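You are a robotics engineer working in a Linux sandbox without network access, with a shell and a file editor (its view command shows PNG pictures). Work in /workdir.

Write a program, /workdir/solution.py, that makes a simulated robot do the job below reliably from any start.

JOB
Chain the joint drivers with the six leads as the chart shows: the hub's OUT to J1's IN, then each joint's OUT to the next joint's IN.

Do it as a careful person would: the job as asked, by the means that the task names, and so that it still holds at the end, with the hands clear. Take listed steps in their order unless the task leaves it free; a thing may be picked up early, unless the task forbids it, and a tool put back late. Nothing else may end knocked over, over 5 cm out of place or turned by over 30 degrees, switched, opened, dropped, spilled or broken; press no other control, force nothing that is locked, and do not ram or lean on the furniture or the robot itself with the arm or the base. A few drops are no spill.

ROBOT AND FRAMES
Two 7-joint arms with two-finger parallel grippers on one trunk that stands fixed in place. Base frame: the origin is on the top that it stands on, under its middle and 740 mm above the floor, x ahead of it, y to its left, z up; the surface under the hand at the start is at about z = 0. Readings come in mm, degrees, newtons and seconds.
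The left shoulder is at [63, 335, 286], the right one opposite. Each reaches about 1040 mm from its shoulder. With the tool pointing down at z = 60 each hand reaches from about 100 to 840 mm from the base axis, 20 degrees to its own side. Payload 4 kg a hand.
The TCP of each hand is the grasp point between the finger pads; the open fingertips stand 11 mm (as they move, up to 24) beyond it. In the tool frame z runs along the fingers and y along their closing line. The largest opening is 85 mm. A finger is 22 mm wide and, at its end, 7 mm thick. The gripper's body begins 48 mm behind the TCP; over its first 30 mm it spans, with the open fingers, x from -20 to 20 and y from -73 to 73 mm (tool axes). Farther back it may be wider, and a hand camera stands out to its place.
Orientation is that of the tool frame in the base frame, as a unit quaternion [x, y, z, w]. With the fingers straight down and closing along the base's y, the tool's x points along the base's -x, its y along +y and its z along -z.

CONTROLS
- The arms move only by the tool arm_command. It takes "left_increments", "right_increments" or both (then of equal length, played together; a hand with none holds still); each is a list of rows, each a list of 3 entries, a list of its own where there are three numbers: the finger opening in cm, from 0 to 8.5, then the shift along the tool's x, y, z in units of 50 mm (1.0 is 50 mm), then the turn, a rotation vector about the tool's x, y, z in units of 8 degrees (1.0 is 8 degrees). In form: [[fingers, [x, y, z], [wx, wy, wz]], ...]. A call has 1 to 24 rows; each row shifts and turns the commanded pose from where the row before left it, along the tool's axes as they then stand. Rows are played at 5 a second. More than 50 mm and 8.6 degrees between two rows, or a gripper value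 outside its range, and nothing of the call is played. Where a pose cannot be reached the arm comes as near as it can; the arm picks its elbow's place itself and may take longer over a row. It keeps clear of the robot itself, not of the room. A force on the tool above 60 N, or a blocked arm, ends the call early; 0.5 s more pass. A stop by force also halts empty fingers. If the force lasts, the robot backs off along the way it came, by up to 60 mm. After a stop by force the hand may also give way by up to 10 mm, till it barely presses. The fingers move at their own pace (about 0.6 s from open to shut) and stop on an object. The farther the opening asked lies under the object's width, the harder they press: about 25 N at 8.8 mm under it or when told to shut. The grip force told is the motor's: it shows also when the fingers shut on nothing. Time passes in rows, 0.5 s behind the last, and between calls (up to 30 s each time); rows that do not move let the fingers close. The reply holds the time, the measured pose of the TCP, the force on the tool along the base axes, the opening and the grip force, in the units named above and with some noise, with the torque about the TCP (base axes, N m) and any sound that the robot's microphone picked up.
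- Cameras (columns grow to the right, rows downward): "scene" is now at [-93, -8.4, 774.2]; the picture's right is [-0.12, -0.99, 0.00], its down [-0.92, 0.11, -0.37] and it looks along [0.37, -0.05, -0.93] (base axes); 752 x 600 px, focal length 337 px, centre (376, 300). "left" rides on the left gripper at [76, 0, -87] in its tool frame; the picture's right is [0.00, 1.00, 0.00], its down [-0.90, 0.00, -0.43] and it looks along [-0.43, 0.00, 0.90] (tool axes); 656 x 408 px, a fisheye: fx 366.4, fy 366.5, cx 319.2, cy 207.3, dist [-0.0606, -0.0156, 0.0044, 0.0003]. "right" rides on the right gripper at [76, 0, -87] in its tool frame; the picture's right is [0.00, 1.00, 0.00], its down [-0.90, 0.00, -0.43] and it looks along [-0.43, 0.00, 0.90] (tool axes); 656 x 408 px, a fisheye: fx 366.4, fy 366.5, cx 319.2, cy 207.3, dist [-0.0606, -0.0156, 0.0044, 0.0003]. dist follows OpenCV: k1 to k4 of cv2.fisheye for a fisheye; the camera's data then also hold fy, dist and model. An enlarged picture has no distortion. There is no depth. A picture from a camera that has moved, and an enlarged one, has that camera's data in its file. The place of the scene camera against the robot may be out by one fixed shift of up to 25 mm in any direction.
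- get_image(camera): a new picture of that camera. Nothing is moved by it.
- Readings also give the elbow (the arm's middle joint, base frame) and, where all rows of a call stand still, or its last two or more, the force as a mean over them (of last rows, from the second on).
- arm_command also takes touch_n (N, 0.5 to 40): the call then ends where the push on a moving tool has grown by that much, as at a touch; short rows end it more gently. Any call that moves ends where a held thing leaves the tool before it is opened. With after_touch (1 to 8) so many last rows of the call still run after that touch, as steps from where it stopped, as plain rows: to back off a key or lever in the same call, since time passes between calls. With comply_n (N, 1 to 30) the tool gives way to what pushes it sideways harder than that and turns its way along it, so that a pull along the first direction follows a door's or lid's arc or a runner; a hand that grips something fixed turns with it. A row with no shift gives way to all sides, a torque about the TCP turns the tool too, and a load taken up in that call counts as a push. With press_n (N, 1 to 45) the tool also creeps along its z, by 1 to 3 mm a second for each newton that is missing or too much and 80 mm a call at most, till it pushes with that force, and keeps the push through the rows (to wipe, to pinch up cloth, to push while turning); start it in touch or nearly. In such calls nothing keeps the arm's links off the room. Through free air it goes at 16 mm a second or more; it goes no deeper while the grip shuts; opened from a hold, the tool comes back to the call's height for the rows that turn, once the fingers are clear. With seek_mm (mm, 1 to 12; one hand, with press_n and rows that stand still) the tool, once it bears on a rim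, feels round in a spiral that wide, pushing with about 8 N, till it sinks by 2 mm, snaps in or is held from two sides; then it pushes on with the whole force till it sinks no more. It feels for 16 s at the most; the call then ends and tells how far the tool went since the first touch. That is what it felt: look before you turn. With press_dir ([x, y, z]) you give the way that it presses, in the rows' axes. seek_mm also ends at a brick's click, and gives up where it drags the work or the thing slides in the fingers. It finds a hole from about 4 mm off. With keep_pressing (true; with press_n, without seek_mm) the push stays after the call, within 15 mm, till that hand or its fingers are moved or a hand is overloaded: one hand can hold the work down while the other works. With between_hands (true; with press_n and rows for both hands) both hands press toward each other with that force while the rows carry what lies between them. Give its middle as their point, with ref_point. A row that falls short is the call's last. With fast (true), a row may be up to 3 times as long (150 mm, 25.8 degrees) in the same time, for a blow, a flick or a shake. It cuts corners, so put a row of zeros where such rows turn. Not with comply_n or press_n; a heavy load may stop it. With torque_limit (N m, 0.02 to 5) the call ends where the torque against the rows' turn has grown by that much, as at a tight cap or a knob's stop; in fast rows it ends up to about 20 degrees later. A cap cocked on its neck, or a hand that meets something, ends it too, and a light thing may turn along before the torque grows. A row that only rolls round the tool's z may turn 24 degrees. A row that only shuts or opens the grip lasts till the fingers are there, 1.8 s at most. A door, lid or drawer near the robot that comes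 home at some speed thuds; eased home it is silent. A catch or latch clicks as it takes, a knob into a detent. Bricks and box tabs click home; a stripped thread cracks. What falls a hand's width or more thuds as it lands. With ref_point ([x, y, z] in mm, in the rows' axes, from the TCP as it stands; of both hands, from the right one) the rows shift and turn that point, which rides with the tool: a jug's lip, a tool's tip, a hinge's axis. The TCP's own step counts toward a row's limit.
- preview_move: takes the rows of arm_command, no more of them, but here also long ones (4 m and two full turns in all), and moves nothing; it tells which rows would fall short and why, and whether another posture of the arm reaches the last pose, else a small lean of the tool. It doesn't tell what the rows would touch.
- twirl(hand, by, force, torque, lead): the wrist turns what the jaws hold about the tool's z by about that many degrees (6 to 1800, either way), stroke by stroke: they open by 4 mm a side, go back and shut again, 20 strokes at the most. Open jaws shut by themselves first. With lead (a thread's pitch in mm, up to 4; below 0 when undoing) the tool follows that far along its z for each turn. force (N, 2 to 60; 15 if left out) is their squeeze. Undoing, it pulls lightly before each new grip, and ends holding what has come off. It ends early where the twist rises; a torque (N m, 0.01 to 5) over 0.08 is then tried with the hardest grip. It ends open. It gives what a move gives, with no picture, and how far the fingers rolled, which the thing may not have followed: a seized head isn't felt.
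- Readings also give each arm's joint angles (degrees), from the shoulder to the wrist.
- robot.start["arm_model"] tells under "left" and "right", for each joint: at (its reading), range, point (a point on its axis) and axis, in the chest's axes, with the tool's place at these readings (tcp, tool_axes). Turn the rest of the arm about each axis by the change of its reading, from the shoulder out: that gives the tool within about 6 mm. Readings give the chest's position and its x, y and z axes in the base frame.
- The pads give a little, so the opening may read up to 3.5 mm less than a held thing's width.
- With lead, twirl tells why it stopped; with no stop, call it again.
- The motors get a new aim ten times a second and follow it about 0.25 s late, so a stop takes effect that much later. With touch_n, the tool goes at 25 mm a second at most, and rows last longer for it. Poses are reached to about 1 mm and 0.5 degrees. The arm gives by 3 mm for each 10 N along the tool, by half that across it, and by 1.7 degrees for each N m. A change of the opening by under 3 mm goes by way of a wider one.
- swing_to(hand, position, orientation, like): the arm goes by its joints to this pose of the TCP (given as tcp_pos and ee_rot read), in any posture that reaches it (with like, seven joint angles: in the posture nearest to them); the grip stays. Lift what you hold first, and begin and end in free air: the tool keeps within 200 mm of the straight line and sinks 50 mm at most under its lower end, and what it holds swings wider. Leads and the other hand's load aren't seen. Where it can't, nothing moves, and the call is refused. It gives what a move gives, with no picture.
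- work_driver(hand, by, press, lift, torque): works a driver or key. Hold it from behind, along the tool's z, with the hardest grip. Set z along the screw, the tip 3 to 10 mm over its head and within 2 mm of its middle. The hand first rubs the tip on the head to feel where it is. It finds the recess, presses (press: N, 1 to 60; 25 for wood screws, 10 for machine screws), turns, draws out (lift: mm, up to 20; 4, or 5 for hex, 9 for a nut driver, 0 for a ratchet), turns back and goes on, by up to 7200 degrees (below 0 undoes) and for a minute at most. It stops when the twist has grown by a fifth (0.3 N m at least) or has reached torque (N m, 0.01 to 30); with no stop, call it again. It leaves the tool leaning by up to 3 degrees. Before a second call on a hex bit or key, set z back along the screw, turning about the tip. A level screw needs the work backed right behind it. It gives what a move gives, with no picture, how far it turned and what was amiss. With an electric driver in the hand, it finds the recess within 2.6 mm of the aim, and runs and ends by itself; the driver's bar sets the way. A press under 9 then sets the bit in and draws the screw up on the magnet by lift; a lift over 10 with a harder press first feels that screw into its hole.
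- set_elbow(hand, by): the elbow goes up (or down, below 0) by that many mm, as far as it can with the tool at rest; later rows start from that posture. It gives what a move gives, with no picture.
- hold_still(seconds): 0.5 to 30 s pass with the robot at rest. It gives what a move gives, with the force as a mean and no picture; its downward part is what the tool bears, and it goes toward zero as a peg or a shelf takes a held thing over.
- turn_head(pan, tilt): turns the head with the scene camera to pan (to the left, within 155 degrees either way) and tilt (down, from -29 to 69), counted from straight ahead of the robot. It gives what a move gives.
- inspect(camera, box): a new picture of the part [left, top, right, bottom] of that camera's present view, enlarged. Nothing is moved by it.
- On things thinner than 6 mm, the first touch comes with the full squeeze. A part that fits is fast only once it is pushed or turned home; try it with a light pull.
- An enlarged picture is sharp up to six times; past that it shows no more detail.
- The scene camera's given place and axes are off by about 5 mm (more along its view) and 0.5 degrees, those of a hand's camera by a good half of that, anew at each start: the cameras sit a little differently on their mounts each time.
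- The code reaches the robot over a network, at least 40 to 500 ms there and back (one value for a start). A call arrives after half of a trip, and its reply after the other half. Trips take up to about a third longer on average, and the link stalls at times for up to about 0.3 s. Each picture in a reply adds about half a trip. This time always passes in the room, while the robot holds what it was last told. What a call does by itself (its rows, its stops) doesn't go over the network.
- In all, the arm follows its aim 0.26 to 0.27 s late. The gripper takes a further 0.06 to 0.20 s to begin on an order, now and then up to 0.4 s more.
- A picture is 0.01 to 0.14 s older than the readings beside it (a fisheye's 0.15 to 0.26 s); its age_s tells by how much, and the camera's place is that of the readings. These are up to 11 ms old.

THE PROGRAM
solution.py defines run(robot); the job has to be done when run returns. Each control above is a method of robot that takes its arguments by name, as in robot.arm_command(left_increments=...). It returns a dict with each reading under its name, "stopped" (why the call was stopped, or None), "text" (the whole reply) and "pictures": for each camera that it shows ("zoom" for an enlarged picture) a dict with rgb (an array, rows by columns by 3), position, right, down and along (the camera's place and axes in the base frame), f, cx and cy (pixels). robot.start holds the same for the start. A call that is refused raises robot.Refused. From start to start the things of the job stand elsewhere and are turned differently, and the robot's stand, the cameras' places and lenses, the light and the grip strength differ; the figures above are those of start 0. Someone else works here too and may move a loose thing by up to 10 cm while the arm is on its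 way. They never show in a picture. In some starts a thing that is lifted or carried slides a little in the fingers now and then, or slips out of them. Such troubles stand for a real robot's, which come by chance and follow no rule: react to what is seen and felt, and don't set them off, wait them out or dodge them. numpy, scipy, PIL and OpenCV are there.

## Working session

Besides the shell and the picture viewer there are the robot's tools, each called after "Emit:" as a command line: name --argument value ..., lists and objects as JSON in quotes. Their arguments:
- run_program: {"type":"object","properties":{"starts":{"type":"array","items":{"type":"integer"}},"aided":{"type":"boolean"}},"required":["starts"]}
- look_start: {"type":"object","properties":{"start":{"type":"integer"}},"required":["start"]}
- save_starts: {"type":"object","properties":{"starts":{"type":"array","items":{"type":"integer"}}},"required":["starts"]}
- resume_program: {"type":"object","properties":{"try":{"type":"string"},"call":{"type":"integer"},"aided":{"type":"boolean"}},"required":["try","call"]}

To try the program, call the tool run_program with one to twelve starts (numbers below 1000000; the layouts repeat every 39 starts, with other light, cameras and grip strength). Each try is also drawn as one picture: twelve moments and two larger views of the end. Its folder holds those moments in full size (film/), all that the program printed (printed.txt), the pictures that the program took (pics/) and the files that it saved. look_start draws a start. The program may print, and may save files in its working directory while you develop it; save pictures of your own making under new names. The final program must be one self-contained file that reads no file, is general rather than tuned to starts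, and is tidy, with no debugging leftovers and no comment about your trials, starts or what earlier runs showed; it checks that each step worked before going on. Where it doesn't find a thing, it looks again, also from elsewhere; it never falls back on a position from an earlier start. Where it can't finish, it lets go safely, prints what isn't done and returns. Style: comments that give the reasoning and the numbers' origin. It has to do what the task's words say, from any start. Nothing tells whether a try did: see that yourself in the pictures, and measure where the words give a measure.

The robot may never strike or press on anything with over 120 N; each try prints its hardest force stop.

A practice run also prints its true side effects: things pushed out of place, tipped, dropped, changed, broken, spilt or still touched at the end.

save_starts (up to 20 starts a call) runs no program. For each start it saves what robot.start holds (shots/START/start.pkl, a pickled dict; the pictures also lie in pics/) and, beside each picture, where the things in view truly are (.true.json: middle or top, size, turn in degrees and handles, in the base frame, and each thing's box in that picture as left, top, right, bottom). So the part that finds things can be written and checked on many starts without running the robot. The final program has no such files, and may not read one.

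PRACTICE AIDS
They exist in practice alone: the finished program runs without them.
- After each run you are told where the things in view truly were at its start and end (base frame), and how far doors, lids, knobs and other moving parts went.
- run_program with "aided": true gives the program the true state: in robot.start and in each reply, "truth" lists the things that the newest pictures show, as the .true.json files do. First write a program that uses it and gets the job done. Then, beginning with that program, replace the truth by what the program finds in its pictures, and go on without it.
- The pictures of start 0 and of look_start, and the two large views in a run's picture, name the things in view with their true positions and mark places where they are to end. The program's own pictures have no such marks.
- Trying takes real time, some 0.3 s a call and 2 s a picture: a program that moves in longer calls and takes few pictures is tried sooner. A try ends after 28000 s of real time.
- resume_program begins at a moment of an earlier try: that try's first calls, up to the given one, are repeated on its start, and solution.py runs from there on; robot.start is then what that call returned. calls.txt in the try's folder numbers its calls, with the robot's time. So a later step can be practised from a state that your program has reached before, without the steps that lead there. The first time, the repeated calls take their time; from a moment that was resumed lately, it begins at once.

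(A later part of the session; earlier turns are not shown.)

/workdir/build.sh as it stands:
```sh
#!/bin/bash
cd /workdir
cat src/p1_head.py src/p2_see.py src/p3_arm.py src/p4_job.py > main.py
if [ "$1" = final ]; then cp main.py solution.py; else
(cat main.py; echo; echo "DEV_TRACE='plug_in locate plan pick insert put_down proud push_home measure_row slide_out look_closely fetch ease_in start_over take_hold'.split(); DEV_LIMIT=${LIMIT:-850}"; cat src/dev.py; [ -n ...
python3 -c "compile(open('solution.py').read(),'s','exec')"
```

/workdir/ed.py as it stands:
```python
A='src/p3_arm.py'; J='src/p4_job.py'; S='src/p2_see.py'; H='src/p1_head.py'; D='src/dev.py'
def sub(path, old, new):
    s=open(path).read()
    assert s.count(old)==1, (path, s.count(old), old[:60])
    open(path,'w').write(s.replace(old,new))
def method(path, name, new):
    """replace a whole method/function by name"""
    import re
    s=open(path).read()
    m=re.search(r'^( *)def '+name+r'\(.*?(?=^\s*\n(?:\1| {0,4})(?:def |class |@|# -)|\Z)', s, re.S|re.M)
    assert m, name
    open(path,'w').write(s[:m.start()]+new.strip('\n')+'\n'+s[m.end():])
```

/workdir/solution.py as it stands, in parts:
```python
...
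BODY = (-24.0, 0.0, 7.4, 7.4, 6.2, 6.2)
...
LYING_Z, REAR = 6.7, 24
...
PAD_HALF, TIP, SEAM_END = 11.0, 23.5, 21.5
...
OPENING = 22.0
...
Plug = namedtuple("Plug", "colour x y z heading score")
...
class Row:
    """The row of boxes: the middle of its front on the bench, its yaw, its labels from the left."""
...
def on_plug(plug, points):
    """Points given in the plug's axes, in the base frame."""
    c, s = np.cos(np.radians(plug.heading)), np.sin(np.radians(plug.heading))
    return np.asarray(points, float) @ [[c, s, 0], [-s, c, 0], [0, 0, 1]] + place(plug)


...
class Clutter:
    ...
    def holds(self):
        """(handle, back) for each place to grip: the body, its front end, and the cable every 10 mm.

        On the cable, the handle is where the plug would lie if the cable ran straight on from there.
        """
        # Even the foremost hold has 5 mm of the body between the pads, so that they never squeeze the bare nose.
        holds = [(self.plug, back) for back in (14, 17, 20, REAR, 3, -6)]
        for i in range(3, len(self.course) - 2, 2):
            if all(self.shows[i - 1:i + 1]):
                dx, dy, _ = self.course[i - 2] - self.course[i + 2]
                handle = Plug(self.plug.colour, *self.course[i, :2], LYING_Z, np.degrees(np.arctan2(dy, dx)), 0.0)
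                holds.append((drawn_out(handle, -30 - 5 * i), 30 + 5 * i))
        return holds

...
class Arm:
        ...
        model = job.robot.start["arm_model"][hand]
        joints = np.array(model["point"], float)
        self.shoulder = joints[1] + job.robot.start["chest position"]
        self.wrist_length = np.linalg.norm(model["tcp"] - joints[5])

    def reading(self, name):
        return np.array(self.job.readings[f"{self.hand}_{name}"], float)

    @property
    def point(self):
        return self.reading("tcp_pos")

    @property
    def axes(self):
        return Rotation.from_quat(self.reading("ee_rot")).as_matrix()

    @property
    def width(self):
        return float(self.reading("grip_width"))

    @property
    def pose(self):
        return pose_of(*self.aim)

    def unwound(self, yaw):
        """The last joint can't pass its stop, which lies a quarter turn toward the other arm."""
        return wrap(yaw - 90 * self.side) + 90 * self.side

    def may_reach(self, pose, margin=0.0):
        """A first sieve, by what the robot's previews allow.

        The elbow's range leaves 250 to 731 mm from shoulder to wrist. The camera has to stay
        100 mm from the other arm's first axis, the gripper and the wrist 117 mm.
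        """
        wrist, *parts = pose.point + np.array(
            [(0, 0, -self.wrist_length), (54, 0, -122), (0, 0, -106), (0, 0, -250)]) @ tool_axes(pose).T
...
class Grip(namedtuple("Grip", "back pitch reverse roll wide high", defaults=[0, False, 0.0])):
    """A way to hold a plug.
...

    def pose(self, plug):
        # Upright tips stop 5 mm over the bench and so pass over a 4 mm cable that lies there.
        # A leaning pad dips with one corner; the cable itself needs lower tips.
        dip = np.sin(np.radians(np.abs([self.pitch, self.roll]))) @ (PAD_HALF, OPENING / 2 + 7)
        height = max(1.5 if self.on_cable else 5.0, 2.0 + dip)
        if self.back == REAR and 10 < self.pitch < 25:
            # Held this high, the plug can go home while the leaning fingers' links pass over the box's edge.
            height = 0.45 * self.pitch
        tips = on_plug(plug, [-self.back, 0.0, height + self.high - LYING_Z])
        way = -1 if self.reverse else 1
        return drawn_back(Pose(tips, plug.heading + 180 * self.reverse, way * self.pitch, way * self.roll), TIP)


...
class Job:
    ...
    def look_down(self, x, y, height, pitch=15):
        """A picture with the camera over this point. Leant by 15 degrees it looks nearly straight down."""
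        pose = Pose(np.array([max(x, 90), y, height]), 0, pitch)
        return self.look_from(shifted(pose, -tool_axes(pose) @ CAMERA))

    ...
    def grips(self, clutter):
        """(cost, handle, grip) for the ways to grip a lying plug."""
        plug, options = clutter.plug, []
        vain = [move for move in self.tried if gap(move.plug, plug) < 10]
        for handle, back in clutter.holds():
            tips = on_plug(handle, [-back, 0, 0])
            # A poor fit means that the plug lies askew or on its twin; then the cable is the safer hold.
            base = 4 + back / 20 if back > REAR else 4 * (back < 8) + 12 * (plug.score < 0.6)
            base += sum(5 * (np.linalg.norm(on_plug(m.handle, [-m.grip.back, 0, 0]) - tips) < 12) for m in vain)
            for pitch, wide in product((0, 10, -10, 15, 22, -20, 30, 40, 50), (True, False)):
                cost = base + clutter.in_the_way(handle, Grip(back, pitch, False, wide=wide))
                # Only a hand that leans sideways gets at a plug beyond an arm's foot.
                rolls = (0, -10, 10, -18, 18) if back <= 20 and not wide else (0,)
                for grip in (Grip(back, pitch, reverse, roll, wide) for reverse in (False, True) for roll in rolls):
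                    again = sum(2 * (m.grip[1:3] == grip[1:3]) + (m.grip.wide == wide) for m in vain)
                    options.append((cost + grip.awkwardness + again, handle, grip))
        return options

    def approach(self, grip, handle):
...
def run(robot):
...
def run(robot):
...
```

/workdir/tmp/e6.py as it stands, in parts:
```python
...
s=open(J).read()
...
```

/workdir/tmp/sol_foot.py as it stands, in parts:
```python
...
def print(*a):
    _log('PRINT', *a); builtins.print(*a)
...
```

View /workdir/tmp/end_e.png

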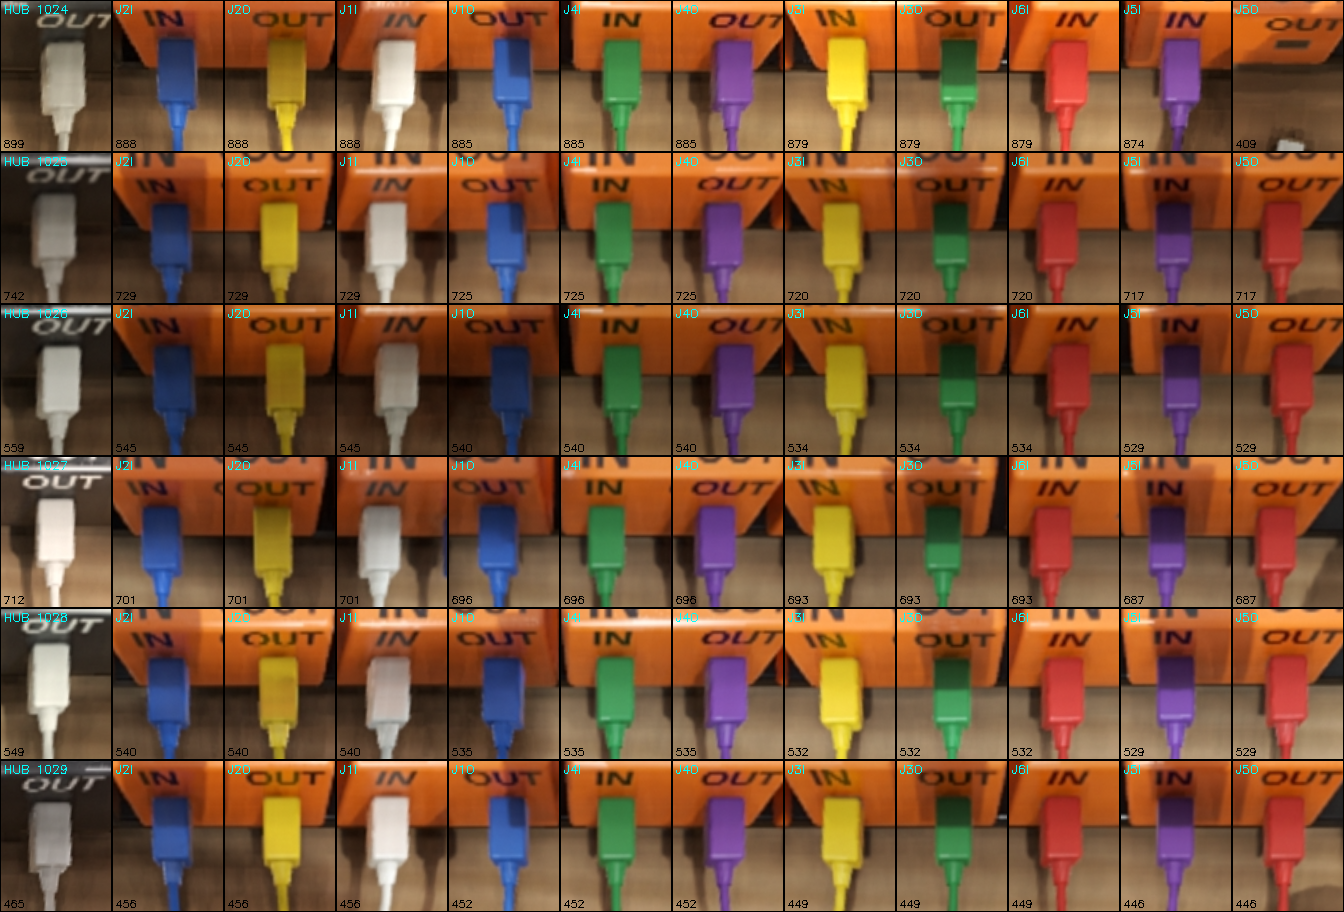

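View /workdir/tmp/end_f.png

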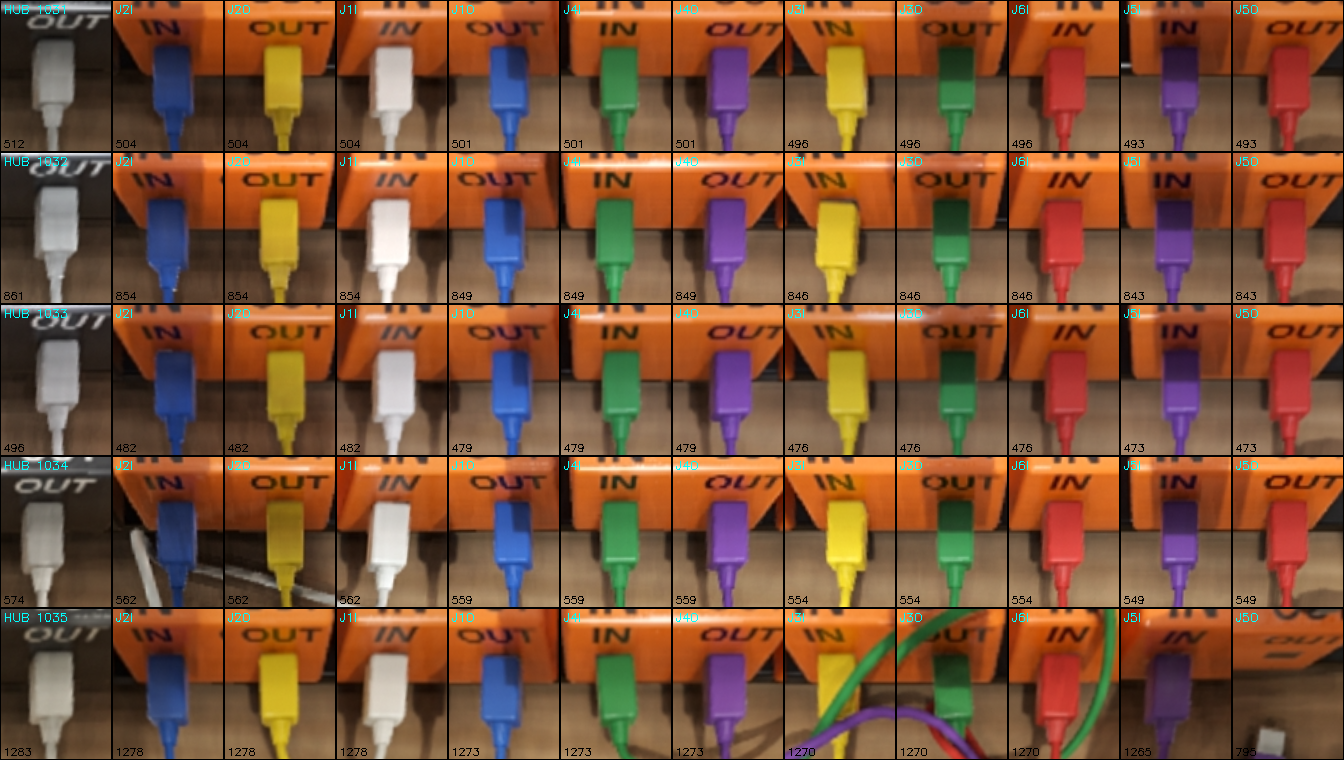

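Emit:
run_program --starts '[1030,1069,1062,1066,1040,1049,1041,1037,1044,1043,1053,1058]'

```text
start 1030: the program ran to its end; ended at 790 s after 536 calls; force stops 0; side effects: none; picture: runs/042_start1030/film.png
truly, at the start (base frame, mm): red lead middle [79.0, 163.0, 3.0]; red plug middle [171.0, 220.0, 7.0], turned -72.0 degrees; red plug middle [187.0, 170.0, 7.0], turned -72.0 degrees; white lead middle [13.0, 90.0, 3.0]; white plug middle [119.0, 112.0, 7.0], turned -92.0 degrees; white plug middle [117.0, 60.0, 7.0], turned -92.0 degrees; blue lead middle [70.0, 24.0, 3.0]; blue plug middle [181.0, 13.0, 7.0], turned -119.0 degrees; blue plug middle [156.0, -32.0, 7.0], turned -119.0 degrees; yellow lead middle [66.0, -123.0, 3.0]; yellow plug middle [170.0, -94.0, 7.0], turned -89.0 degrees; yellow plug middle [171.0, -146.0, 7.0], turned -89.0 degrees; green lead middle [24.0, -192.0, 4.0]; green plug middle [132.0, -186.0, 7.0], turned -103.0 degrees; green plug middle [122.0, -238.0, 7.0], turned -99.0 degrees; purple lead middle [103.0, -219.0, 3.0]
truly, at the end (base frame, mm): red lead middle [157.0, -276.0, 19.0]; red plug middle [257.0, -214.0, 40.0], turned -90.0 degrees; red plug middle [257.0, -336.0, 40.0], turned -90.0 degrees; white lead middle [160.0, 120.0, 19.0]; white plug middle [257.0, 198.0, 40.0], turned -90.0 degrees; white plug middle [257.0, 44.0, 40.0], turned -90.0 degrees; blue lead middle [158.0, 55.0, 21.0]; blue plug middle [257.0, 130.0, 40.0], turned -90.0 degrees; blue plug middle [257.0, 8.0, 40.0], turned -90.0 degrees; yellow lead middle [169.0, -17.0, 25.0]; yellow plug middle [257.0, 94.0, 40.0], turned -90.0 degrees; yellow plug middle [257.0, -128.0, 40.0], turned -90.0 degrees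; green lead middle [157.0, -103.0, 21.0]; green plug middle [257.0, -42.0, 40.0], turned -90.0 degrees; green plug middle [257.0, -164.0, 40.0], turned -90.0 degrees; purple lead middle [169.0, -189.0, 27.0]
The chain is complete.
seated 12 pops 0 t 789 insert:12 plug_in:14 put_down:2 fetch:1 slide_out:1 tried 14

start 1069: the program ran to its end; ended at 875 s after 523 calls; force stops 0; side effects: none; picture: runs/042_start1069/film.png
truly, at the start (base frame, mm): red lead middle [79.0, 163.0, 3.0]; red plug middle [171.0, 220.0, 7.0], turned -72.0 degrees; red plug middle [187.0, 170.0, 7.0], turned -72.0 degrees; white lead middle [13.0, 90.0, 3.0]; white plug middle [119.0, 112.0, 7.0], turned -92.0 degrees; white plug middle [117.0, 60.0, 7.0], turned -92.0 degrees; blue lead middle [70.0, 24.0, 3.0]; blue plug middle [181.0, 13.0, 7.0], turned -119.0 degrees; blue plug middle [156.0, -32.0, 7.0], turned -119.0 degrees; yellow lead middle [66.0, -123.0, 3.0]; yellow plug middle [170.0, -94.0, 7.0], turned -89.0 degrees; yellow plug middle [171.0, -146.0, 7.0], turned -89.0 degrees; green lead middle [24.0, -192.0, 4.0]; green plug middle [132.0, -186.0, 7.0], turned -103.0 degrees; green plug middle [122.0, -238.0, 7.0], turned -99.0 degrees; purple lead middle [103.0, -219.0, 3.0]
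truly, at the end (base frame, mm): red lead middle [157.0, -277.0, 20.0]; red plug middle [257.0, -214.0, 40.0], turned -90.0 degrees; red plug middle [257.0, -336.0, 40.0], turned -90.0 degrees; white lead middle [160.0, 121.0, 19.0]; white plug middle [257.0, 198.0, 40.0], turned -90.0 degrees; white plug middle [257.0, 44.0, 40.0], turned -90.0 degrees; blue lead middle [158.0, 55.0, 21.0]; blue plug middle [257.0, 129.0, 40.0], turned -88.0 degrees; blue plug middle [257.0, 8.0, 40.0], turned -90.0 degrees; yellow lead middle [170.0, -17.0, 25.0]; yellow plug middle [257.0, 94.0, 40.0], turned -90.0 degrees; yellow plug middle [257.0, -128.0, 40.0], turned -90.0 degrees; green lead middle [156.0, -103.0, 21.0]; green plug middle [256.0, -42.0, 39.0], turned -90.0 degrees; green plug middle [257.0, -164.0, 40.0], turned -90.0 degrees; purple lead middle [169.0, -188.0, 26.0]
The chain is complete.
seated 12 pops 0 t 874 insert:12 plug_in:15 put_down:2 fetch:1 slide_out:1 tried 15

start 1062: the program ran to its end; ended at 839 s after 556 calls; force stops 0; side effects: none; picture: runs/042_start1062/film.png
truly, at the start (base frame, mm): red lead middle [-85.0, 176.0, 3.0]; red plug middle [22.0, 195.0, 7.0], turned -93.0 degrees; red plug middle [19.0, 143.0, 7.0], turned -94.0 degrees; white lead middle [31.0, 133.0, 3.0]; white plug middle [135.0, 165.0, 7.0], turned -87.0 degrees; white plug middle [138.0, 113.0, 7.0], turned -87.0 degrees; blue lead middle [47.0, 28.0, 4.0]; blue plug middle [146.0, 74.0, 7.0], turned -79.0 degrees; blue plug middle [156.0, 23.0, 7.0], turned -82.0 degrees; yellow lead middle [30.0, -38.0, 4.0]; yellow plug middle [135.0, -14.0, 7.0], turned -93.0 degrees; yellow plug middle [135.0, -66.0, 7.0], turned -89.0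 degrees; green lead middle [42.0, -149.0, 3.0]; green plug middle [151.0, -145.0, 7.0], turned -102.0 degrees; green plug middle [139.0, -196.0, 7.0], turned -102.0 degrees; purple lead middle [59.0, -317.0, 3.0]
truly, at the end (base frame, mm): red lead middle [107.0, -221.0, 21.0]; red plug middle [207.0, -164.0, 41.0], turned -90.0 degrees; red plug middle [207.0, -286.0, 40.0], turned -90.0 degrees; white lead middle [110.0, 172.0, 20.0]; white plug middle [207.0, 248.0, 40.0], turned -90.0 degrees; white plug middle [207.0, 94.0, 40.0], turned -91.0 degrees; blue lead middle [106.0, 118.0, 21.0]; blue plug middle [207.0, 180.0, 40.0], turned -90.0 degrees; blue plug middle [207.0, 58.0, 40.0], turned -90.0 degrees; yellow lead middle [121.0, 33.0, 21.0]; yellow plug middle [207.0, 144.0, 41.0], turned -89.0 degrees; yellow plug middle [207.0, -78.0, 40.0], turned -90.0 degrees; green lead middle [107.0, -53.0, 20.0]; green plug middle [207.0, 8.0, 40.0], turned -90.0 degrees; green plug middle [207.0, -114.0, 40.0], turned -90.0 degrees; purple lead middle [120.0, -139.0, 25.0]
The chain is complete.
seated 12 pops 0 t 838 insert:12 plug_in:20 put_down:8 slide_out:2 fetch:1 tried 20

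start 1066: the program ran to its end; ended at 949 s after 699 calls; force stops 0; side effects: none; picture: runs/042_start1066/film.png
truly, at the start (base frame, mm): red lead middle [32.0, 277.0, 3.0]; red plug middle [140.0, 268.0, 7.0], turned -109.0 degrees; red plug middle [123.0, 219.0, 7.0], turned -109.0 degrees; white lead middle [42.0, 127.0, 3.0]; white plug middle [141.0, 172.0, 7.0], turned -79.0 degrees; white plug middle [150.0, 121.0, 7.0], turned -79.0 degrees; blue lead middle [-20.0, 43.0, 3.0]; blue plug middle [87.0, 63.0, 7.0], turned -93.0 degrees; blue plug middle [84.0, 11.0, 7.0], turned -93.0 degrees; yellow lead middle [52.0, -35.0, 3.0]; yellow plug middle [154.0, 9.0, 7.0], turned -85.0 degrees; yellow plug middle [158.0, -43.0, 7.0], turned -85.0 degrees; green lead middle [60.0, -193.0, 3.0]; green plug middle [142.0, -122.0, 7.0], turned -63.0 degrees; green plug middle [165.0, -169.0, 7.0], turned -64.0 degrees; purple lead middle [17.0, -255.0, 4.0]
truly, at the end (base frame, mm): red lead middle [107.0, -226.0, 18.0]; red plug middle [207.0, -164.0, 40.0], turned -90.0 degrees; red plug middle [207.0, -286.0, 40.0], turned -90.0 degrees; white lead middle [110.0, 172.0, 21.0]; white plug middle [207.0, 248.0, 40.0], turned -90.0 degrees; white plug middle [207.0, 94.0, 40.0], turned -90.0 degrees; blue lead middle [106.0, 118.0, 20.0]; blue plug middle [207.0, 179.0, 40.0], turned -88.0 degrees; blue plug middle [207.0, 58.0, 40.0], turned -90.0 degrees; yellow lead middle [120.0, 30.0, 25.0]; yellow plug middle [207.0, 144.0, 40.0], turned -90.0 degrees; yellow plug middle [207.0, -78.0, 40.0], turned -90.0 degrees; green lead middle [107.0, -53.0, 21.0]; green plug middle [207.0, 8.0, 40.0], turned -90.0 degrees; green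 plug middle [207.0, -114.0, 40.0], turned -90.0 degrees; purple lead middle [119.0, -139.0, 27.0]
The chain is complete.
seated 12 pops 0 t 948 insert:12 plug_in:17 put_down:5 fetch:1 tried 17

start 1040: the program ran to its end; ended at 756 s after 528 calls; force stops 0; side effects: none; picture: runs/042_start1040/film.png
truly, at the start (base frame, mm): red lead middle [-2.0, 260.0, 3.0]; red plug middle [107.0, 259.0, 7.0], turned -104.0 degrees; red plug middle [94.0, 209.0, 7.0], turned -104.0 degrees; white lead middle [47.0, 103.0, 3.0]; white plug middle [142.0, 155.0, 7.0], turned -75.0 degrees; white plug middle [155.0, 105.0, 7.0], turned -75.0 degrees; blue lead middle [40.0, 35.0, 4.0]; blue plug middle [146.0, 63.0, 7.0], turned -88.0 degrees; blue plug middle [144.0, 12.0, 7.0], turned -91.0 degrees; yellow lead middle [12.0, -20.0, 4.0]; yellow plug middle [115.0, -38.0, 7.0], turned -114.0 degrees; yellow plug middle [103.0, -84.0, 7.0], turned -113.0 degrees; green lead middle [24.0, -170.0, 3.0]; green plug middle [125.0, -129.0, 7.0], turned -82.0 degrees; green plug middle [132.0, -181.0, 7.0], turned -82.0 degrees; purple lead middle [61.0, -298.0, 3.0]
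truly, at the end (base frame, mm): red lead middle [108.0, -226.0, 19.0]; red plug middle [207.0, -164.0, 40.0], turned -90.0 degrees; red plug middle [207.0, -286.0, 40.0], turned -90.0 degrees; white lead middle [110.0, 175.0, 20.0]; white plug middle [207.0, 248.0, 40.0], turned -90.0 degrees; white plug middle [207.0, 95.0, 40.0], turned -91.0 degrees; blue lead middle [119.0, 118.0, 23.0]; blue plug middle [207.0, 180.0, 40.0], turned -90.0 degrees; blue plug middle [207.0, 58.0, 40.0], turned -90.0 degrees; yellow lead middle [120.0, 39.0, 25.0]; yellow plug middle [207.0, 144.0, 40.0], turned -90.0 degrees; yellow plug middle [207.0, -78.0, 40.0], turned -90.0 degrees; green lead middle [107.0, -52.0, 22.0]; green plug middle [207.0, 8.0, 40.0], turned -90.0 degrees; green plug middle [207.0, -114.0, 40.0], turned -90.0 degrees; purple lead middle [119.0, -139.0, 28.0]
The chain is complete.
seated 12 pops 0 t 756 insert:12 plug_in:13 put_down:1 fetch:1 tried 13

start 1049: the program ran to its end; ended at 1519 s after 790 calls; force stops 0; side effects: none; picture: runs/042_start1049/film.png
truly, at the start (base frame, mm): red lead middle [27.0, 213.0, 3.0]; red plug middle [135.0, 217.0, 7.0], turned -102.0 degrees; red plug middle [125.0, 166.0, 7.0], turned -102.0 degrees; white lead middle [18.0, 57.0, 3.0]; white plug middle [110.0, 114.0, 7.0], turned -73.0 degrees; white plug middle [126.0, 64.0, 7.0], turned -73.0 degrees; blue lead middle [-15.0, -33.0, 3.0]; blue plug middle [84.0, 11.0, 7.0], turned -80.0 degrees; blue plug middle [94.0, -40.0, 7.0], turned -80.0 degrees; yellow lead middle [73.0, -76.0, 3.0]; yellow plug middle [180.0, -47.0, 7.0], turned -96.0 degrees; yellow plug middle [175.0, -98.0, 7.0], turned -96.0 degrees;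 green lead middle [37.0, -149.0, 3.0]; green plug middle [145.0, -161.0, 7.0], turned -111.0 degrees; green plug middle [126.0, -210.0, 7.0], turned -111.0 degrees; purple lead middle [66.0, -266.0, 3.0]
truly, at the end (base frame, mm): red lead middle [96.0, -197.0, 16.0]; red plug middle [207.0, -214.0, 40.0], turned -90.0 degrees; red plug middle [149.0, -235.0, 10.0], turned -174.0 degrees; white lead middle [109.0, 122.0, 21.0]; white plug middle [207.0, 198.0, 40.0], turned -90.0 degrees; white plug middle [207.0, 44.0, 40.0], turned -91.0 degrees; blue lead middle [107.0, 68.0, 21.0]; blue plug middle [207.0, 130.0, 40.0], turned -90.0 degrees; blue plug middle [207.0, 8.0, 40.0], turned -90.0 degrees; yellow lead middle [120.0, -19.0, 25.0]; yellow plug middle [207.0, 94.0, 40.0], turned -90.0 degrees; yellow plug middle [207.0, -128.0, 40.0], turned -91.0 degrees; green lead middle [107.0, -103.0, 20.0]; green plug middle [207.0, -42.0, 40.0], turned -90.0 degrees; green plug middle [207.0, -164.0, 40.0], turned -90.0 degrees; purple lead middle [122.0, -186.0, 21.0]
Stopped: dev time limit
Not plugged: J5 OUT
seated 11 pops 0 t 1517 insert:11 plug_in:26 put_down:11 slide_out:2 fetch:2 tried 27

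start 1041: the program ran to its end; ended at 793 s after 545 calls; force stops 0; side effects: none; picture: runs/042_start1041/film.png
truly, at the start (base frame, mm): red lead middle [19.0, 95.0, 5.0]; red plug middle [98.0, 172.0, 7.0], turned -62.0 degrees; red plug middle [129.0, 113.0, 7.0], turned -66.0 degrees; white lead middle [23.0, 56.0, 5.0]; white plug middle [135.0, 48.0, 7.0], turned -107.0 degrees; white plug middle [111.0, 0.0, 7.0], turned -106.0 degrees; blue lead middle [121.0, 56.0, 3.0]; blue plug middle [224.0, 23.0, 7.0], turned -121.0 degrees; blue plug middle [197.0, -21.0, 7.0], turned -121.0 degrees; yellow lead middle [119.0, -154.0, 3.0]; yellow plug middle [217.0, -107.0, 7.0], turned -79.0 degrees; yellow plug middle [228.0, -158.0, 7.0], turned -79.0 degrees; green lead middle [104.0, -255.0, 3.0]; green plug middle [203.0, -210.0, 7.0], turned -80.0 degrees; green plug middle [212.0, -261.0, 7.0], turned -80.0 degrees; purple lead middle [121.0, -416.0, 3.0]
truly, at the end (base frame, mm): red lead middle [158.0, -327.0, 19.0]; red plug middle [257.0, -264.0, 40.0], turned -90.0 degrees; red plug middle [257.0, -386.0, 40.0], turned -90.0 degrees; white lead middle [159.0, 74.0, 23.0]; white plug middle [257.0, 148.0, 40.0], turned -90.0 degrees; white plug middle [257.0, -5.0, 40.0], turned -92.0 degrees; blue lead middle [157.0, 19.0, 21.0]; blue plug middle [257.0, 80.0, 40.0], turned -90.0 degrees; blue plug middle [257.0, -42.0, 40.0], turned -90.0 degrees; yellow lead middle [170.0, -67.0, 26.0]; yellow plug middle [257.0, 44.0, 40.0], turned -90.0 degrees; yellow plug middle [257.0, -178.0, 40.0], turned -90.0 degrees; green lead middle [157.0, -153.0, 22.0]; green plug middle [257.0, -92.0, 41.0], turned -90.0 degrees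; green plug middle [257.0, -214.0, 40.0], turned -90.0 degrees; purple lead middle [169.0, -239.0, 27.0]
The chain is complete.
seated 12 pops 0 t 792 insert:12 plug_in:14 put_down:2 fetch:1 tried 14

start 1037: the program ran to its end; ended at 872 s after 630 calls; force stops 0; side effects: none; picture: runs/042_start1037/film.png
truly, at the start (base frame, mm): red lead middle [115.0, 227.0, 3.0]; red plug middle [224.0, 216.0, 7.0], turned -109.0 degrees; red plug middle [206.0, 167.0, 7.0], turned -109.0 degrees; white lead middle [66.0, 93.0, 3.0]; white plug middle [168.0, 128.0, 7.0], turned -86.0 degrees; white plug middle [172.0, 76.0, 7.0], turned -86.0 degrees; blue lead middle [98.0, -26.0, 3.0]; blue plug middle [198.0, 2.0, 7.0], turned -80.0 degrees; blue plug middle [207.0, -49.0, 7.0], turned -81.0 degrees; yellow lead middle [50.0, -136.0, 3.0]; yellow plug middle [134.0, -66.0, 7.0], turned -63.0 degrees; yellow plug middle [154.0, -113.0, 7.0], turned -66.0 degrees; green lead middle [116.0, -236.0, 9.0]; green plug middle [211.0, -187.0, 7.0], turned -77.0 degrees; green plug middle [223.0, -237.0, 7.0], turned -77.0 degrees; purple lead middle [19.0, -223.0, 3.0]
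truly, at the end (base frame, mm): red lead middle [157.0, -276.0, 21.0]; red plug middle [257.0, -214.0, 40.0], turned -90.0 degrees; red plug middle [257.0, -336.0, 41.0], turned -90.0 degrees; white lead middle [160.0, 123.0, 21.0]; white plug middle [257.0, 198.0, 40.0], turned -90.0 degrees; white plug middle [257.0, 44.0, 40.0], turned -90.0 degrees; blue lead middle [158.0, 79.0, 21.0]; blue plug middle [257.0, 130.0, 40.0], turned -90.0 degrees; blue plug middle [257.0, 8.0, 40.0], turned -90.0 degrees; yellow lead middle [170.0, -16.0, 25.0]; yellow plug middle [257.0, 94.0, 40.0], turned -90.0 degrees; yellow plug middle [257.0, -128.0, 40.0], turned -90.0 degrees; green lead middle [157.0, -103.0, 23.0]; green plug middle [257.0, -42.0, 40.0], turned -90.0 degrees; green plug middle [257.0, -164.0, 40.0], turned -90.0 degrees; purple lead middle [168.0, -189.0, 31.0]
The chain is complete.
seated 12 pops 0 t 871 insert:12 plug_in:15 slide_out:1 put_down:2 fetch:1 tried 15

start 1044: the program ran to its end; ended at 722 s after 546 calls; force stops 0; side effects: none; picture: runs/042_start1044/film.png
truly, at the start (base frame, mm): red lead middle [88.0, 267.0, 3.0]; red plug middle [196.0, 263.0, 7.0], turned -106.0 degrees; red plug middle [182.0, 213.0, 7.0], turned -106.0 degrees; white lead middle [102.0, 159.0, 3.0]; white plug middle [210.0, 164.0, 7.0], turned -101.0 degrees; white plug middle [200.0, 113.0, 7.0], turned -101.0 degrees; blue lead middle [93.0, 8.0, 3.0]; blue plug middle [189.0, 57.0, 7.0], turned -77.0 degrees; blue plug middle [201.0, 7.0, 7.0], turned -77.0 degrees; yellow lead middle [30.0, -80.0, 3.0]; yellow plug middle [137.0, -59.0, 7.0], turned -92.0 degrees; yellow plug middle [135.0, -110.0, 7.0], turned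 -92.0 degrees; green lead middle [18.0, -195.0, 3.0]; green plug middle [127.0, -193.0, 7.0], turned -103.0 degrees; green plug middle [115.0, -243.0, 7.0], turned -103.0 degrees; purple lead middle [85.0, -301.0, 3.0]
truly, at the end (base frame, mm): red lead middle [157.0, -276.0, 19.0]; red plug middle [257.0, -214.0, 40.0], turned -90.0 degrees; red plug middle [257.0, -336.0, 39.0], turned -90.0 degrees; white lead middle [159.0, 122.0, 23.0]; white plug middle [257.0, 198.0, 40.0], turned -90.0 degrees; white plug middle [257.0, 44.0, 40.0], turned -90.0 degrees; blue lead middle [157.0, 68.0, 21.0]; blue plug middle [257.0, 130.0, 40.0], turned -90.0 degrees; blue plug middle [257.0, 8.0, 40.0], turned -90.0 degrees; yellow lead middle [169.0, -16.0, 26.0]; yellow plug middle [257.0, 94.0, 40.0], turned -89.0 degrees; yellow plug middle [257.0, -128.0, 41.0], turned -91.0 degrees; green lead middle [157.0, -103.0, 22.0]; green plug middle [257.0, -42.0, 40.0], turned -90.0 degrees; green plug middle [257.0, -164.0, 40.0], turned -90.0 degrees; purple lead middle [169.0, -189.0, 28.0]
The chain is complete.
seated 12 pops 0 t 722 insert:12 plug_in:14 slide_out:2 fetch:1 tried 14

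start 1043: the program ran to its end; ended at 794 s after 550 calls; force stops 0; side effects: none; picture: runs/042_start1043/film.png
truly, at the start (base frame, mm): red lead middle [35.0, 142.0, 3.0]; red plug middle [110.0, 221.0, 7.0], turned -57.0 degrees; red plug middle [138.0, 177.0, 7.0], turned -57.0 degrees; white lead middle [42.0, 67.0, 3.0]; white plug middle [139.0, 116.0, 7.0], turned -77.0 degrees; white plug middle [150.0, 65.0, 7.0], turned -77.0 degrees; blue lead middle [108.0, 10.0, 3.0]; blue plug middle [215.0, 27.0, 7.0], turned -94.0 degrees; blue plug middle [211.0, -25.0, 7.0], turned -98.0 degrees; yellow lead middle [105.0, -62.0, 3.0]; yellow plug middle [213.0, -84.0, 7.0], turned -113.0 degrees; yellow plug middle [187.0, -129.0, 7.0], turned -116.0 degrees; green lead middle [-10.0, -130.0, 3.0]; green plug middle [98.0, -118.0, 7.0], turned -98.0 degrees; green plug middle [91.0, -169.0, 7.0], turned -98.0 degrees; purple lead middle [51.0, -298.0, 3.0]
truly, at the end (base frame, mm): red lead middle [157.0, -276.0, 19.0]; red plug middle [257.0, -214.0, 40.0], turned -90.0 degrees; red plug middle [257.0, -336.0, 40.0], turned -90.0 degrees; white lead middle [160.0, 122.0, 18.0]; white plug middle [257.0, 198.0, 39.0], turned -89.0 degrees; white plug middle [257.0, 44.0, 40.0], turned -90.0 degrees; blue lead middle [156.0, 69.0, 21.0]; blue plug middle [257.0, 130.0, 40.0], turned -90.0 degrees; blue plug middle [257.0, 8.0, 40.0], turned -90.0 degrees; yellow lead middle [170.0, -16.0, 25.0]; yellow plug middle [257.0, 94.0, 40.0], turned -90.0 degrees; yellow plug middle [257.0, -128.0, 40.0], turned -90.0 degrees; green lead middle [157.0, -103.0, 21.0]; green plug middle [257.0, -42.0, 40.0], turned -90.0 degrees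; green plug middle [257.0, -164.0, 40.0], turned -90.0 degrees; purple lead middle [169.0, -189.0, 27.0]
The chain is complete.
seated 12 pops 0 t 793 insert:12 plug_in:17 put_down:2 slide_out:2 fetch:1 tried 17

start 1053: the program ran to its end; ended at 805 s after 516 calls; force stops 0; side effects: none; picture: runs/042_start1053/film.png
truly, at the start (base frame, mm): red lead middle [40.0, 149.0, 6.0]; red plug middle [115.0, 219.0, 7.0], turned -66.0 degrees; red plug middle [147.0, 184.0, 7.0], turned -61.0 degrees; white lead middle [47.0, 111.0, 3.0]; white plug middle [157.0, 106.0, 7.0], turned -106.0 degrees; white plug middle [138.0, 59.0, 7.0], turned -99.0 degrees; blue lead middle [95.0, -31.0, 3.0]; blue plug middle [199.0, -1.0, 7.0], turned -88.0 degrees; blue plug middle [201.0, -53.0, 7.0], turned -88.0 degrees; yellow lead middle [74.0, -109.0, 3.0]; yellow plug middle [181.0, -95.0, 7.0], turned -97.0 degrees; yellow plug middle [175.0, -147.0, 7.0], turned -97.0 degrees; green lead middle [122.0, -219.0, 3.0]; green plug middle [228.0, -199.0, 7.0], turned -94.0 degrees; green plug middle [225.0, -251.0, 7.0], turned -94.0 degrees; purple lead middle [123.0, -362.0, 3.0]
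truly, at the end (base frame, mm): red lead middle [157.0, -276.0, 20.0]; red plug middle [257.0, -214.0, 40.0], turned -90.0 degrees; red plug middle [257.0, -336.0, 40.0], turned -90.0 degrees; white lead middle [160.0, 121.0, 21.0]; white plug middle [257.0, 198.0, 40.0], turned -90.0 degrees; white plug middle [257.0, 44.0, 40.0], turned -90.0 degrees; blue lead middle [156.0, 69.0, 21.0]; blue plug middle [257.0, 130.0, 40.0], turned -90.0 degrees; blue plug middle [257.0, 8.0, 40.0], turned -90.0 degrees; yellow lead middle [170.0, -17.0, 25.0]; yellow plug middle [257.0, 94.0, 40.0], turned -90.0 degrees; yellow plug middle [257.0, -128.0, 40.0], turned -90.0 degrees; green lead middle [157.0, -103.0, 22.0]; green plug middle [257.0, -42.0, 40.0], turned -90.0 degrees; green plug middle [257.0, -164.0, 40.0], turned -90.0 degrees; purple lead middle [169.0, -188.0, 28.0]
The chain is complete.
seated 12 pops 0 t 804 insert:12 plug_in:14 slide_out:1 fetch:1 put_down:1 tried 14

start 1058: the program ran to its end; ended at 780 s after 487 calls; force stops 0; side effects: none; picture: runs/042_start1058/film.png
truly, at the start (base frame, mm): red lead middle [14.0, 167.0, 3.0]; red plug middle [104.0, 228.0, 7.0], turned -69.0 degrees; red plug middle [122.0, 180.0, 7.0], turned -69.0 degrees; white lead middle [56.0, 95.0, 3.0]; white plug middle [163.0, 116.0, 7.0], turned -94.0 degrees; white plug middle [160.0, 64.0, 7.0], turned -94.0 degrees; blue lead middle [80.0, 50.0, 4.0]; blue plug middle [180.0, 6.0, 7.0], turned -128.0 degrees; blue plug middle [148.0, -34.0, 7.0], turned -127.0 degrees; yellow lead middle [96.0, -83.0, 4.0]; yellow plug middle [204.0, -91.0, 7.0], turned -109.0 degrees; yellow plug middle [187.0, -140.0, 7.0], turned -109.0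 degrees; green lead middle [-7.0, -129.0, 3.0]; green plug middle [99.0, -105.0, 7.0], turned -91.0 degrees; green plug middle [98.0, -157.0, 7.0], turned -91.0 degrees; purple lead middle [112.0, -285.0, 3.0]
truly, at the end (base frame, mm): red lead middle [157.0, -277.0, 19.0]; red plug middle [257.0, -214.0, 40.0], turned -90.0 degrees; red plug middle [257.0, -336.0, 40.0], turned -90.0 degrees; white lead middle [168.0, 130.0, 23.0]; white plug middle [257.0, 198.0, 40.0], turned -90.0 degrees; white plug middle [257.0, 44.0, 40.0], turned -90.0 degrees; blue lead middle [157.0, 76.0, 23.0]; blue plug middle [257.0, 130.0, 40.0], turned -90.0 degrees; blue plug middle [257.0, 8.0, 40.0], turned -90.0 degrees; yellow lead middle [169.0, -17.0, 25.0]; yellow plug middle [257.0, 94.0, 40.0], turned -90.0 degrees; yellow plug middle [257.0, -128.0, 40.0], turned -90.0 degrees; green lead middle [157.0, -100.0, 21.0]; green plug middle [257.0, -42.0, 40.0], turned -90.0 degrees; green plug middle [257.0, -164.0, 40.0], turned -90.0 degrees; purple lead middle [169.0, -189.0, 27.0]
The chain is complete.
seated 12 pops 0 t 779 insert:12 plug_in:15 slide_out:1 put_down:2 fetch:1 tried 15
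```

```bash
cd /workdir; cp -r src bak/src_042; python3 - <<'E'
import glob,re
def show(f,only=None,col=None):
    L=open(f).read().split('\n')
    for i,l in enumerate(L):
        if l.startswith('> pick') and (only is None or only in l) and (col is None or ' '+col+'(' in l):
            j=i+1
            while j<len(L) and not L[j].startswith('< pick'): j+=1
            k=j
            while k<len(L) and not L[k].startswith('< plug_in'): k+=1
            w=re.search(r' w (\S+)',L[j-1]); t=re.search(r'#(\d+) t(\d+)',L[j-1])
            ws=[re.search(r' w (\S+)',x).group(1) for x in L[j:k] if ' w ' in x]
            print(f.split('/')[1][9:],t and t.group(0),re.sub(r' \[.*','',l[9:]).replace("'",''),'w',w and w.group(1),[x.split()[1] for x in L[j:k] if x.startswith('>')],'min w',min(map(float,ws)) if ws else '', [x[-70:] for x in L[j:k] if 'thud' in x or 'left the' in x or 'leaves' in x])
for f in sorted(glob.glob('runs/042_*/dev.log')): show(f,'G(-6')
print()
show('runs/042_start1049/dev.log',col='red')
E
grep -h -o "heard.*" runs/042_*/dev.log | sed 's/[0-9.]\+/N/g' | sort | uniq -c | sort -rn | head -8
```

```text
1040 #392 t540 15.5 right red(103.6,205.6,7,h-14.8,s0.89) (J5, OUT) G(-6, 10, False, False) False) w 14.8 ['put_down'] min w 14.8 []
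1043 #343 t454 16.0 right pur(163.9,-306.5,7,h-69.0,s0.78) (J5, IN) G(-6, 40, False, True) False) w 11.7 ['put_down'] min w 11.7 []
1043 #485 t698 16.5 left red(140.7,-205.3,7,h75.5,s0.87) (J6, IN) G(-6, 15, False, False) False) w 13.5 ['put_down'] min w 13.3 []
1049 #452 t778 12.9 right red(130.7,163.2,7,h-11.2,s0.84) (J5, OUT) G(-6, 0, False, True) False) w 15.1 ['put_down'] min w 15.1 []
1049 #535 t971 14.7 left red(123.5,-208.7,7,h6.0,s0.85) (J5, OUT) G(-6, 0, False, False) False) w 13.0 ['put_down'] min w 12.7 []
1049 #573 t1038 17.8 left red(162.7,-228.2,7,h6.0,s0.85) (J5, OUT) G(-6, 0, False, False) False) w 21.6 [] min w 21.6 []
1049 #591 t1064 22.4 left red(162.9,-227.9,7,h6.0,s0.87) (J5, OUT) G(-6, 10, False, False) False) w 12.9 ['fetch'] min w 12.9 []
1049 #712 t1335 16.0 right red(109.9,-386.3,7,h-59.0,s0.75) (J5, OUT) G(-6, 40, False, True) False) w 11.7 ['put_down'] min w 11.7 []
1053 #432 t680 14.3 left red(140.9,-199.9,7,h75.5,s0.90) (J6, IN) G(-6, 0, False, False) False) w 13.2 ['put_down'] min w 13.2 []
1062 #139 t195 18.7 right blu(177.3,34.6,7,h-27.5,s0.84) (J1, OUT) G(-6, -10, False, True) False) w 15.2 ['put_down'] min w 15.2 []
1062 #156 t219 12.0 right blu(151.7,135.8,7,h0.0,s0.91) (J1, OUT) G(-6, 0, False, True) False) w 14.6 ['put_down'] min w 14.6 []
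1062 #220 t319 13.0 right yel(137.9,-20.4,7,h-58.5,s0.81) (J2, OUT) G(-6, 10, False, True) False) w 14.7 ['put_down'] min w 14.7 []
1066 #566 t727 13.8 right red(132.9,214.3,7,h-18.5,s0.87) (J5, OUT) G(-6, 10, False, True) False) w 15.0 ['put_down'] min w 15.0 []

1049 #452 t778 12.9 right red(130.7,163.2,7,h-11.2,s0.84) (J5, OUT) G(-6, 0, False, True) False) w 15.1 ['put_down'] min w 15.1 []
1049 #474 t813 9.5 right red(139.4,146.1,7,h0.0,s0.83) (J5, OUT) G(14, 0, False, False) False) w 15.2 ['fetch'] min w 14.8 []
1049 #511 t915 5.7 left red(57.4,-192.6,7,h75.5,s0.81) (J5, OUT) G(20, 0, True, False) True) w 13.2 ['put_down'] min w 13.2 []
1049 #535 t971 14.7 left red(123.5,-208.7,7,h6.0,s0.85) (J5, OUT) G(-6, 0, False, False) False) w 13.0 ['put_down'] min w 12.7 []
1049 #555 t1006 3.5 left red(181.9,-252.2,7,h-6.0,s0.93) (J5, OUT) G(17, 0, True, True) True) w 12.9 ['put_down', 'put_down'] min w 12.9 []
1049 #573 t1038 17.8 left red(162.7,-228.2,7,h6.0,s0.85) (J5, OUT) G(-6, 0, False, False) False) w 21.6 [] min w 21.6 []
1049 #591 t1064 22.4 left red(162.9,-227.9,7,h6.0,s0.87) (J5, OUT) G(-6, 10, False, False) False) w 12.9 ['fetch'] min w 12.9 []
1049 #629 t1142 4.2 left red(160.7,-223.8,7,h13.2,s0.91) (J6, IN) G(24, 15, False, True) True) w 14.9 ['insert', 'proud'] min w 14.9 []
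1049 #681 t1240 16.5 right red(109.6,-386.4,7,h-59.2,s0.76) (J5, OUT) G(14, 40, True, False) False) w 22.4 [] min w 22.4 []
1049 #712 t1335 16.0 right red(109.9,-386.3,7,h-59.0,s0.75) (J5, OUT) G(-6, 40, False, True) False) w 11.7 ['put_down'] min w 11.7 []
1049 #745 t1433 12.0 right red(141.0,-380.5,7,h-57.2,s0.92) (J5, OUT) G(14, 40, False, True) False) w 15.1 ['put_down'] min w 14.9 []
1049 #782 t1499 53.0 left red(131.7,-263.2,7,h-83.0,s0.55) (J5, OUT) G(14, -10, False, True) False) w 14.1 ['slide_out', 'put_down'] min w 14.1 []
    136 heard: snap
      2 heard: snap / stopped in row N (right hand): it sank and bears again, or is held from two sides; the commanded pose is now the measured o
      1 heard: snap / stopped in row N (right hand): the held thing left the tool; the commanded pose is now the measured one
      1 heard: snap / stopped in row N (right hand): it sank and bears again, or is held from two sides; the commanded pose is now the measured on
      1 heard: snap / stopped in row N (right hand): it sank and bears again, or is held from two sides; the commanded pose is now the measured 
      1 heard: snap / stopped in row N (left hand): it sank and bears again, or is held from two sides; the commanded pose is now the measured one
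      1 heard: snap / stopped in row N (left hand): it sank and bears again, or is held from two sides; the commanded pose is now the measured on
```

View /workdir/runs/042_start1049/end.png

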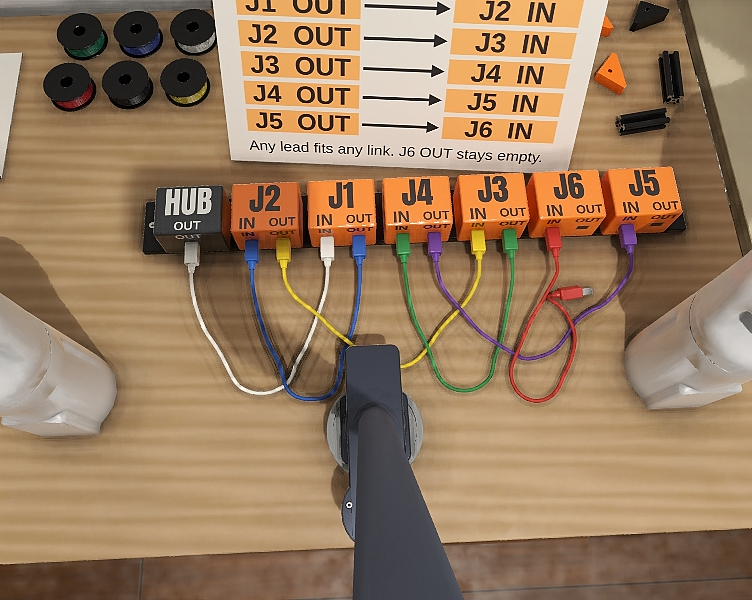

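```bash
cd /workdir && cat > tmp/e11.py <<'E'
from ed import *
sub(A,'''    def pose(self, plug):
        # Upright tips stop 5 mm over the bench and so pass over a 4 mm cable that lies there.
        # A leaning pad dips with one corner; the cable itself needs lower tips.
        dip = np.sin(np.radians(np.abs([self.pitch, self.roll]))) @ (PAD_HALF, OPENING / 2 + 7)
        height = max(1.5 if self.on_cable else 5.0, 2.0 + dip)
        if self.back == REAR and 10 < self.pitch < 25:
            # Held this high, the plug can go home while the leaning fingers' links pass over the box's edge.
            height = 0.45 * self.pitch
        tips = on_plug(plug, [-self.back, 0.0, height + self.high - LYING_Z])
''','''    @property
    def height(self):
        """How far the middle of the fingertips is to stay over the bench."""
        if self.back == REAR and 10 < self.pitch < 25:
            # Held this high, the plug can go home while the leaning fingers' links pass over the box's edge.
            return 0.45 * self.pitch
        # Upright tips stop 5 mm over the bench and so pass over a 4 mm cable that lies there.
        # A leaning pad dips with one corner; the cable itself needs lower tips.
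        dip = np.sin(np.radians(np.abs([self.pitch, self.roll]))) @ (PAD_HALF, OPENING / 2 + 7)
        return max(1.5 if self.on_cable else 5.0, 2.0 + dip)

    @property
    def on_nose(self):
        """Whether the pads' slanting ends get less than 3 by 2 mm of the body, so that they may close on the nose."""
        edge = self.height + (3 - self.back) * np.tan(np.radians(self.pitch))
        return self.back < 8 and edge > LYING_Z + BODY[5] - 2

    def pose(self, plug):
        tips = on_plug(plug, [-self.back, 0.0, self.height + self.high - LYING_Z])
''')
sub(J,'''                    options.append((cost + grip.awkwardness + again, handle, grip))
        return options
''','''                    # The bare metal nose is no part to squeeze.
                    if not grip.on_nose:
                        options.append((cost + grip.awkwardness + again, handle, grip))
        return options
''')
sub(S,"# Even the foremost hold has 5 mm of the body between the pads, so that they never squeeze the bare nose.","# The foremost hold still has 5 mm of the body between upright pads.")
E
PYTHONPATH=. python3 tmp/e11.py && ./build.sh final && python3 - <<'E'
import importlib.util, numpy as np, itertools, pickle, glob
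def load(p):
    spec=importlib.util.spec_from_file_location('S',p); S=importlib.util.module_from_spec(spec); spec.loader.exec_module(S); return S
N,O=load('/workdir/solution.py'),load('/workdir/bak/solution_039.py')
P=(0,10,-10,15,22,-20,30,40,50); pl=N.Plug('red',150,20,6.7,30,1)
assert all(np.allclose(N.Grip(b,p,r,ro,w,h).pose(pl).point,O.Grip(b,p,r,ro,w,h).pose(pl).point) for b,p,r,ro,w,h in itertools.product((14,17,20,24,3,-6,45),P,(0,1),(0,10,-18),(0,1),(0,2)))
for b in (-6,3,14):
    for ro in (0,10,18): print(b,ro,'allowed pitches',[p for p in P if not N.Grip(b,p,False,ro).on_nose])
# the jam path, with a stand-in robot whose fingers stay at 50 mm
st=pickle.load(open(sorted(glob.glob('/workdir/shots/*/start.pkl'))[0],'rb'))
class R:
    class Refused(Exception): pass
    start=dict(st,left_grip_width=50.,right_grip_width=50.,stopped=None,text='')
    def __getattr__(s,n): return lambda **k: s.start
def work(self):
    self.row=N.Row((268,-60),0.,N.BOXES); self.arm=self.arms[1]; self.look_down(160,-100,320)
N.Job.work=work; N.run(R())
E
awk 'length>120' solution.py | wc -l; python3 -m pyflakes solution.py 2>&1 | head; grep -c -i "DEV_\|dev.log\|truth" solution.py
```

```text
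-6 0 allowed pitches [0, 10, -10, 15, 22, -20]
-6 10 allowed pitches [0, 10, -10, 15, -20]
-6 18 allowed pitches [0, -10, -20]
3 0 allowed pitches [0, 10, -10, 15, 22, -20, 30, 40, 50]
3 10 allowed pitches [0, 10, -10, 15, 22, -20, 30]
3 18 allowed pitches [0, 10, -10, 15]
14 0 allowed pitches [0, 10, -10, 15, 22, -20, 30, 40, 50]
14 10 allowed pitches [0, 10, -10, 15, 22, -20, 30, 40, 50]
14 18 allowed pitches [0, 10, -10, 15, 22, -20, 30, 40, 50]
Stopped: the left gripper is jammed
Not plugged: HUB OUT, J1 IN, J1 OUT, J2 IN, J2 OUT, J3 IN, J3 OUT, J4 IN, J4 OUT, J5 IN, J5 OUT, J6 IN
0
python3.13: No module named pyflakes
0
```

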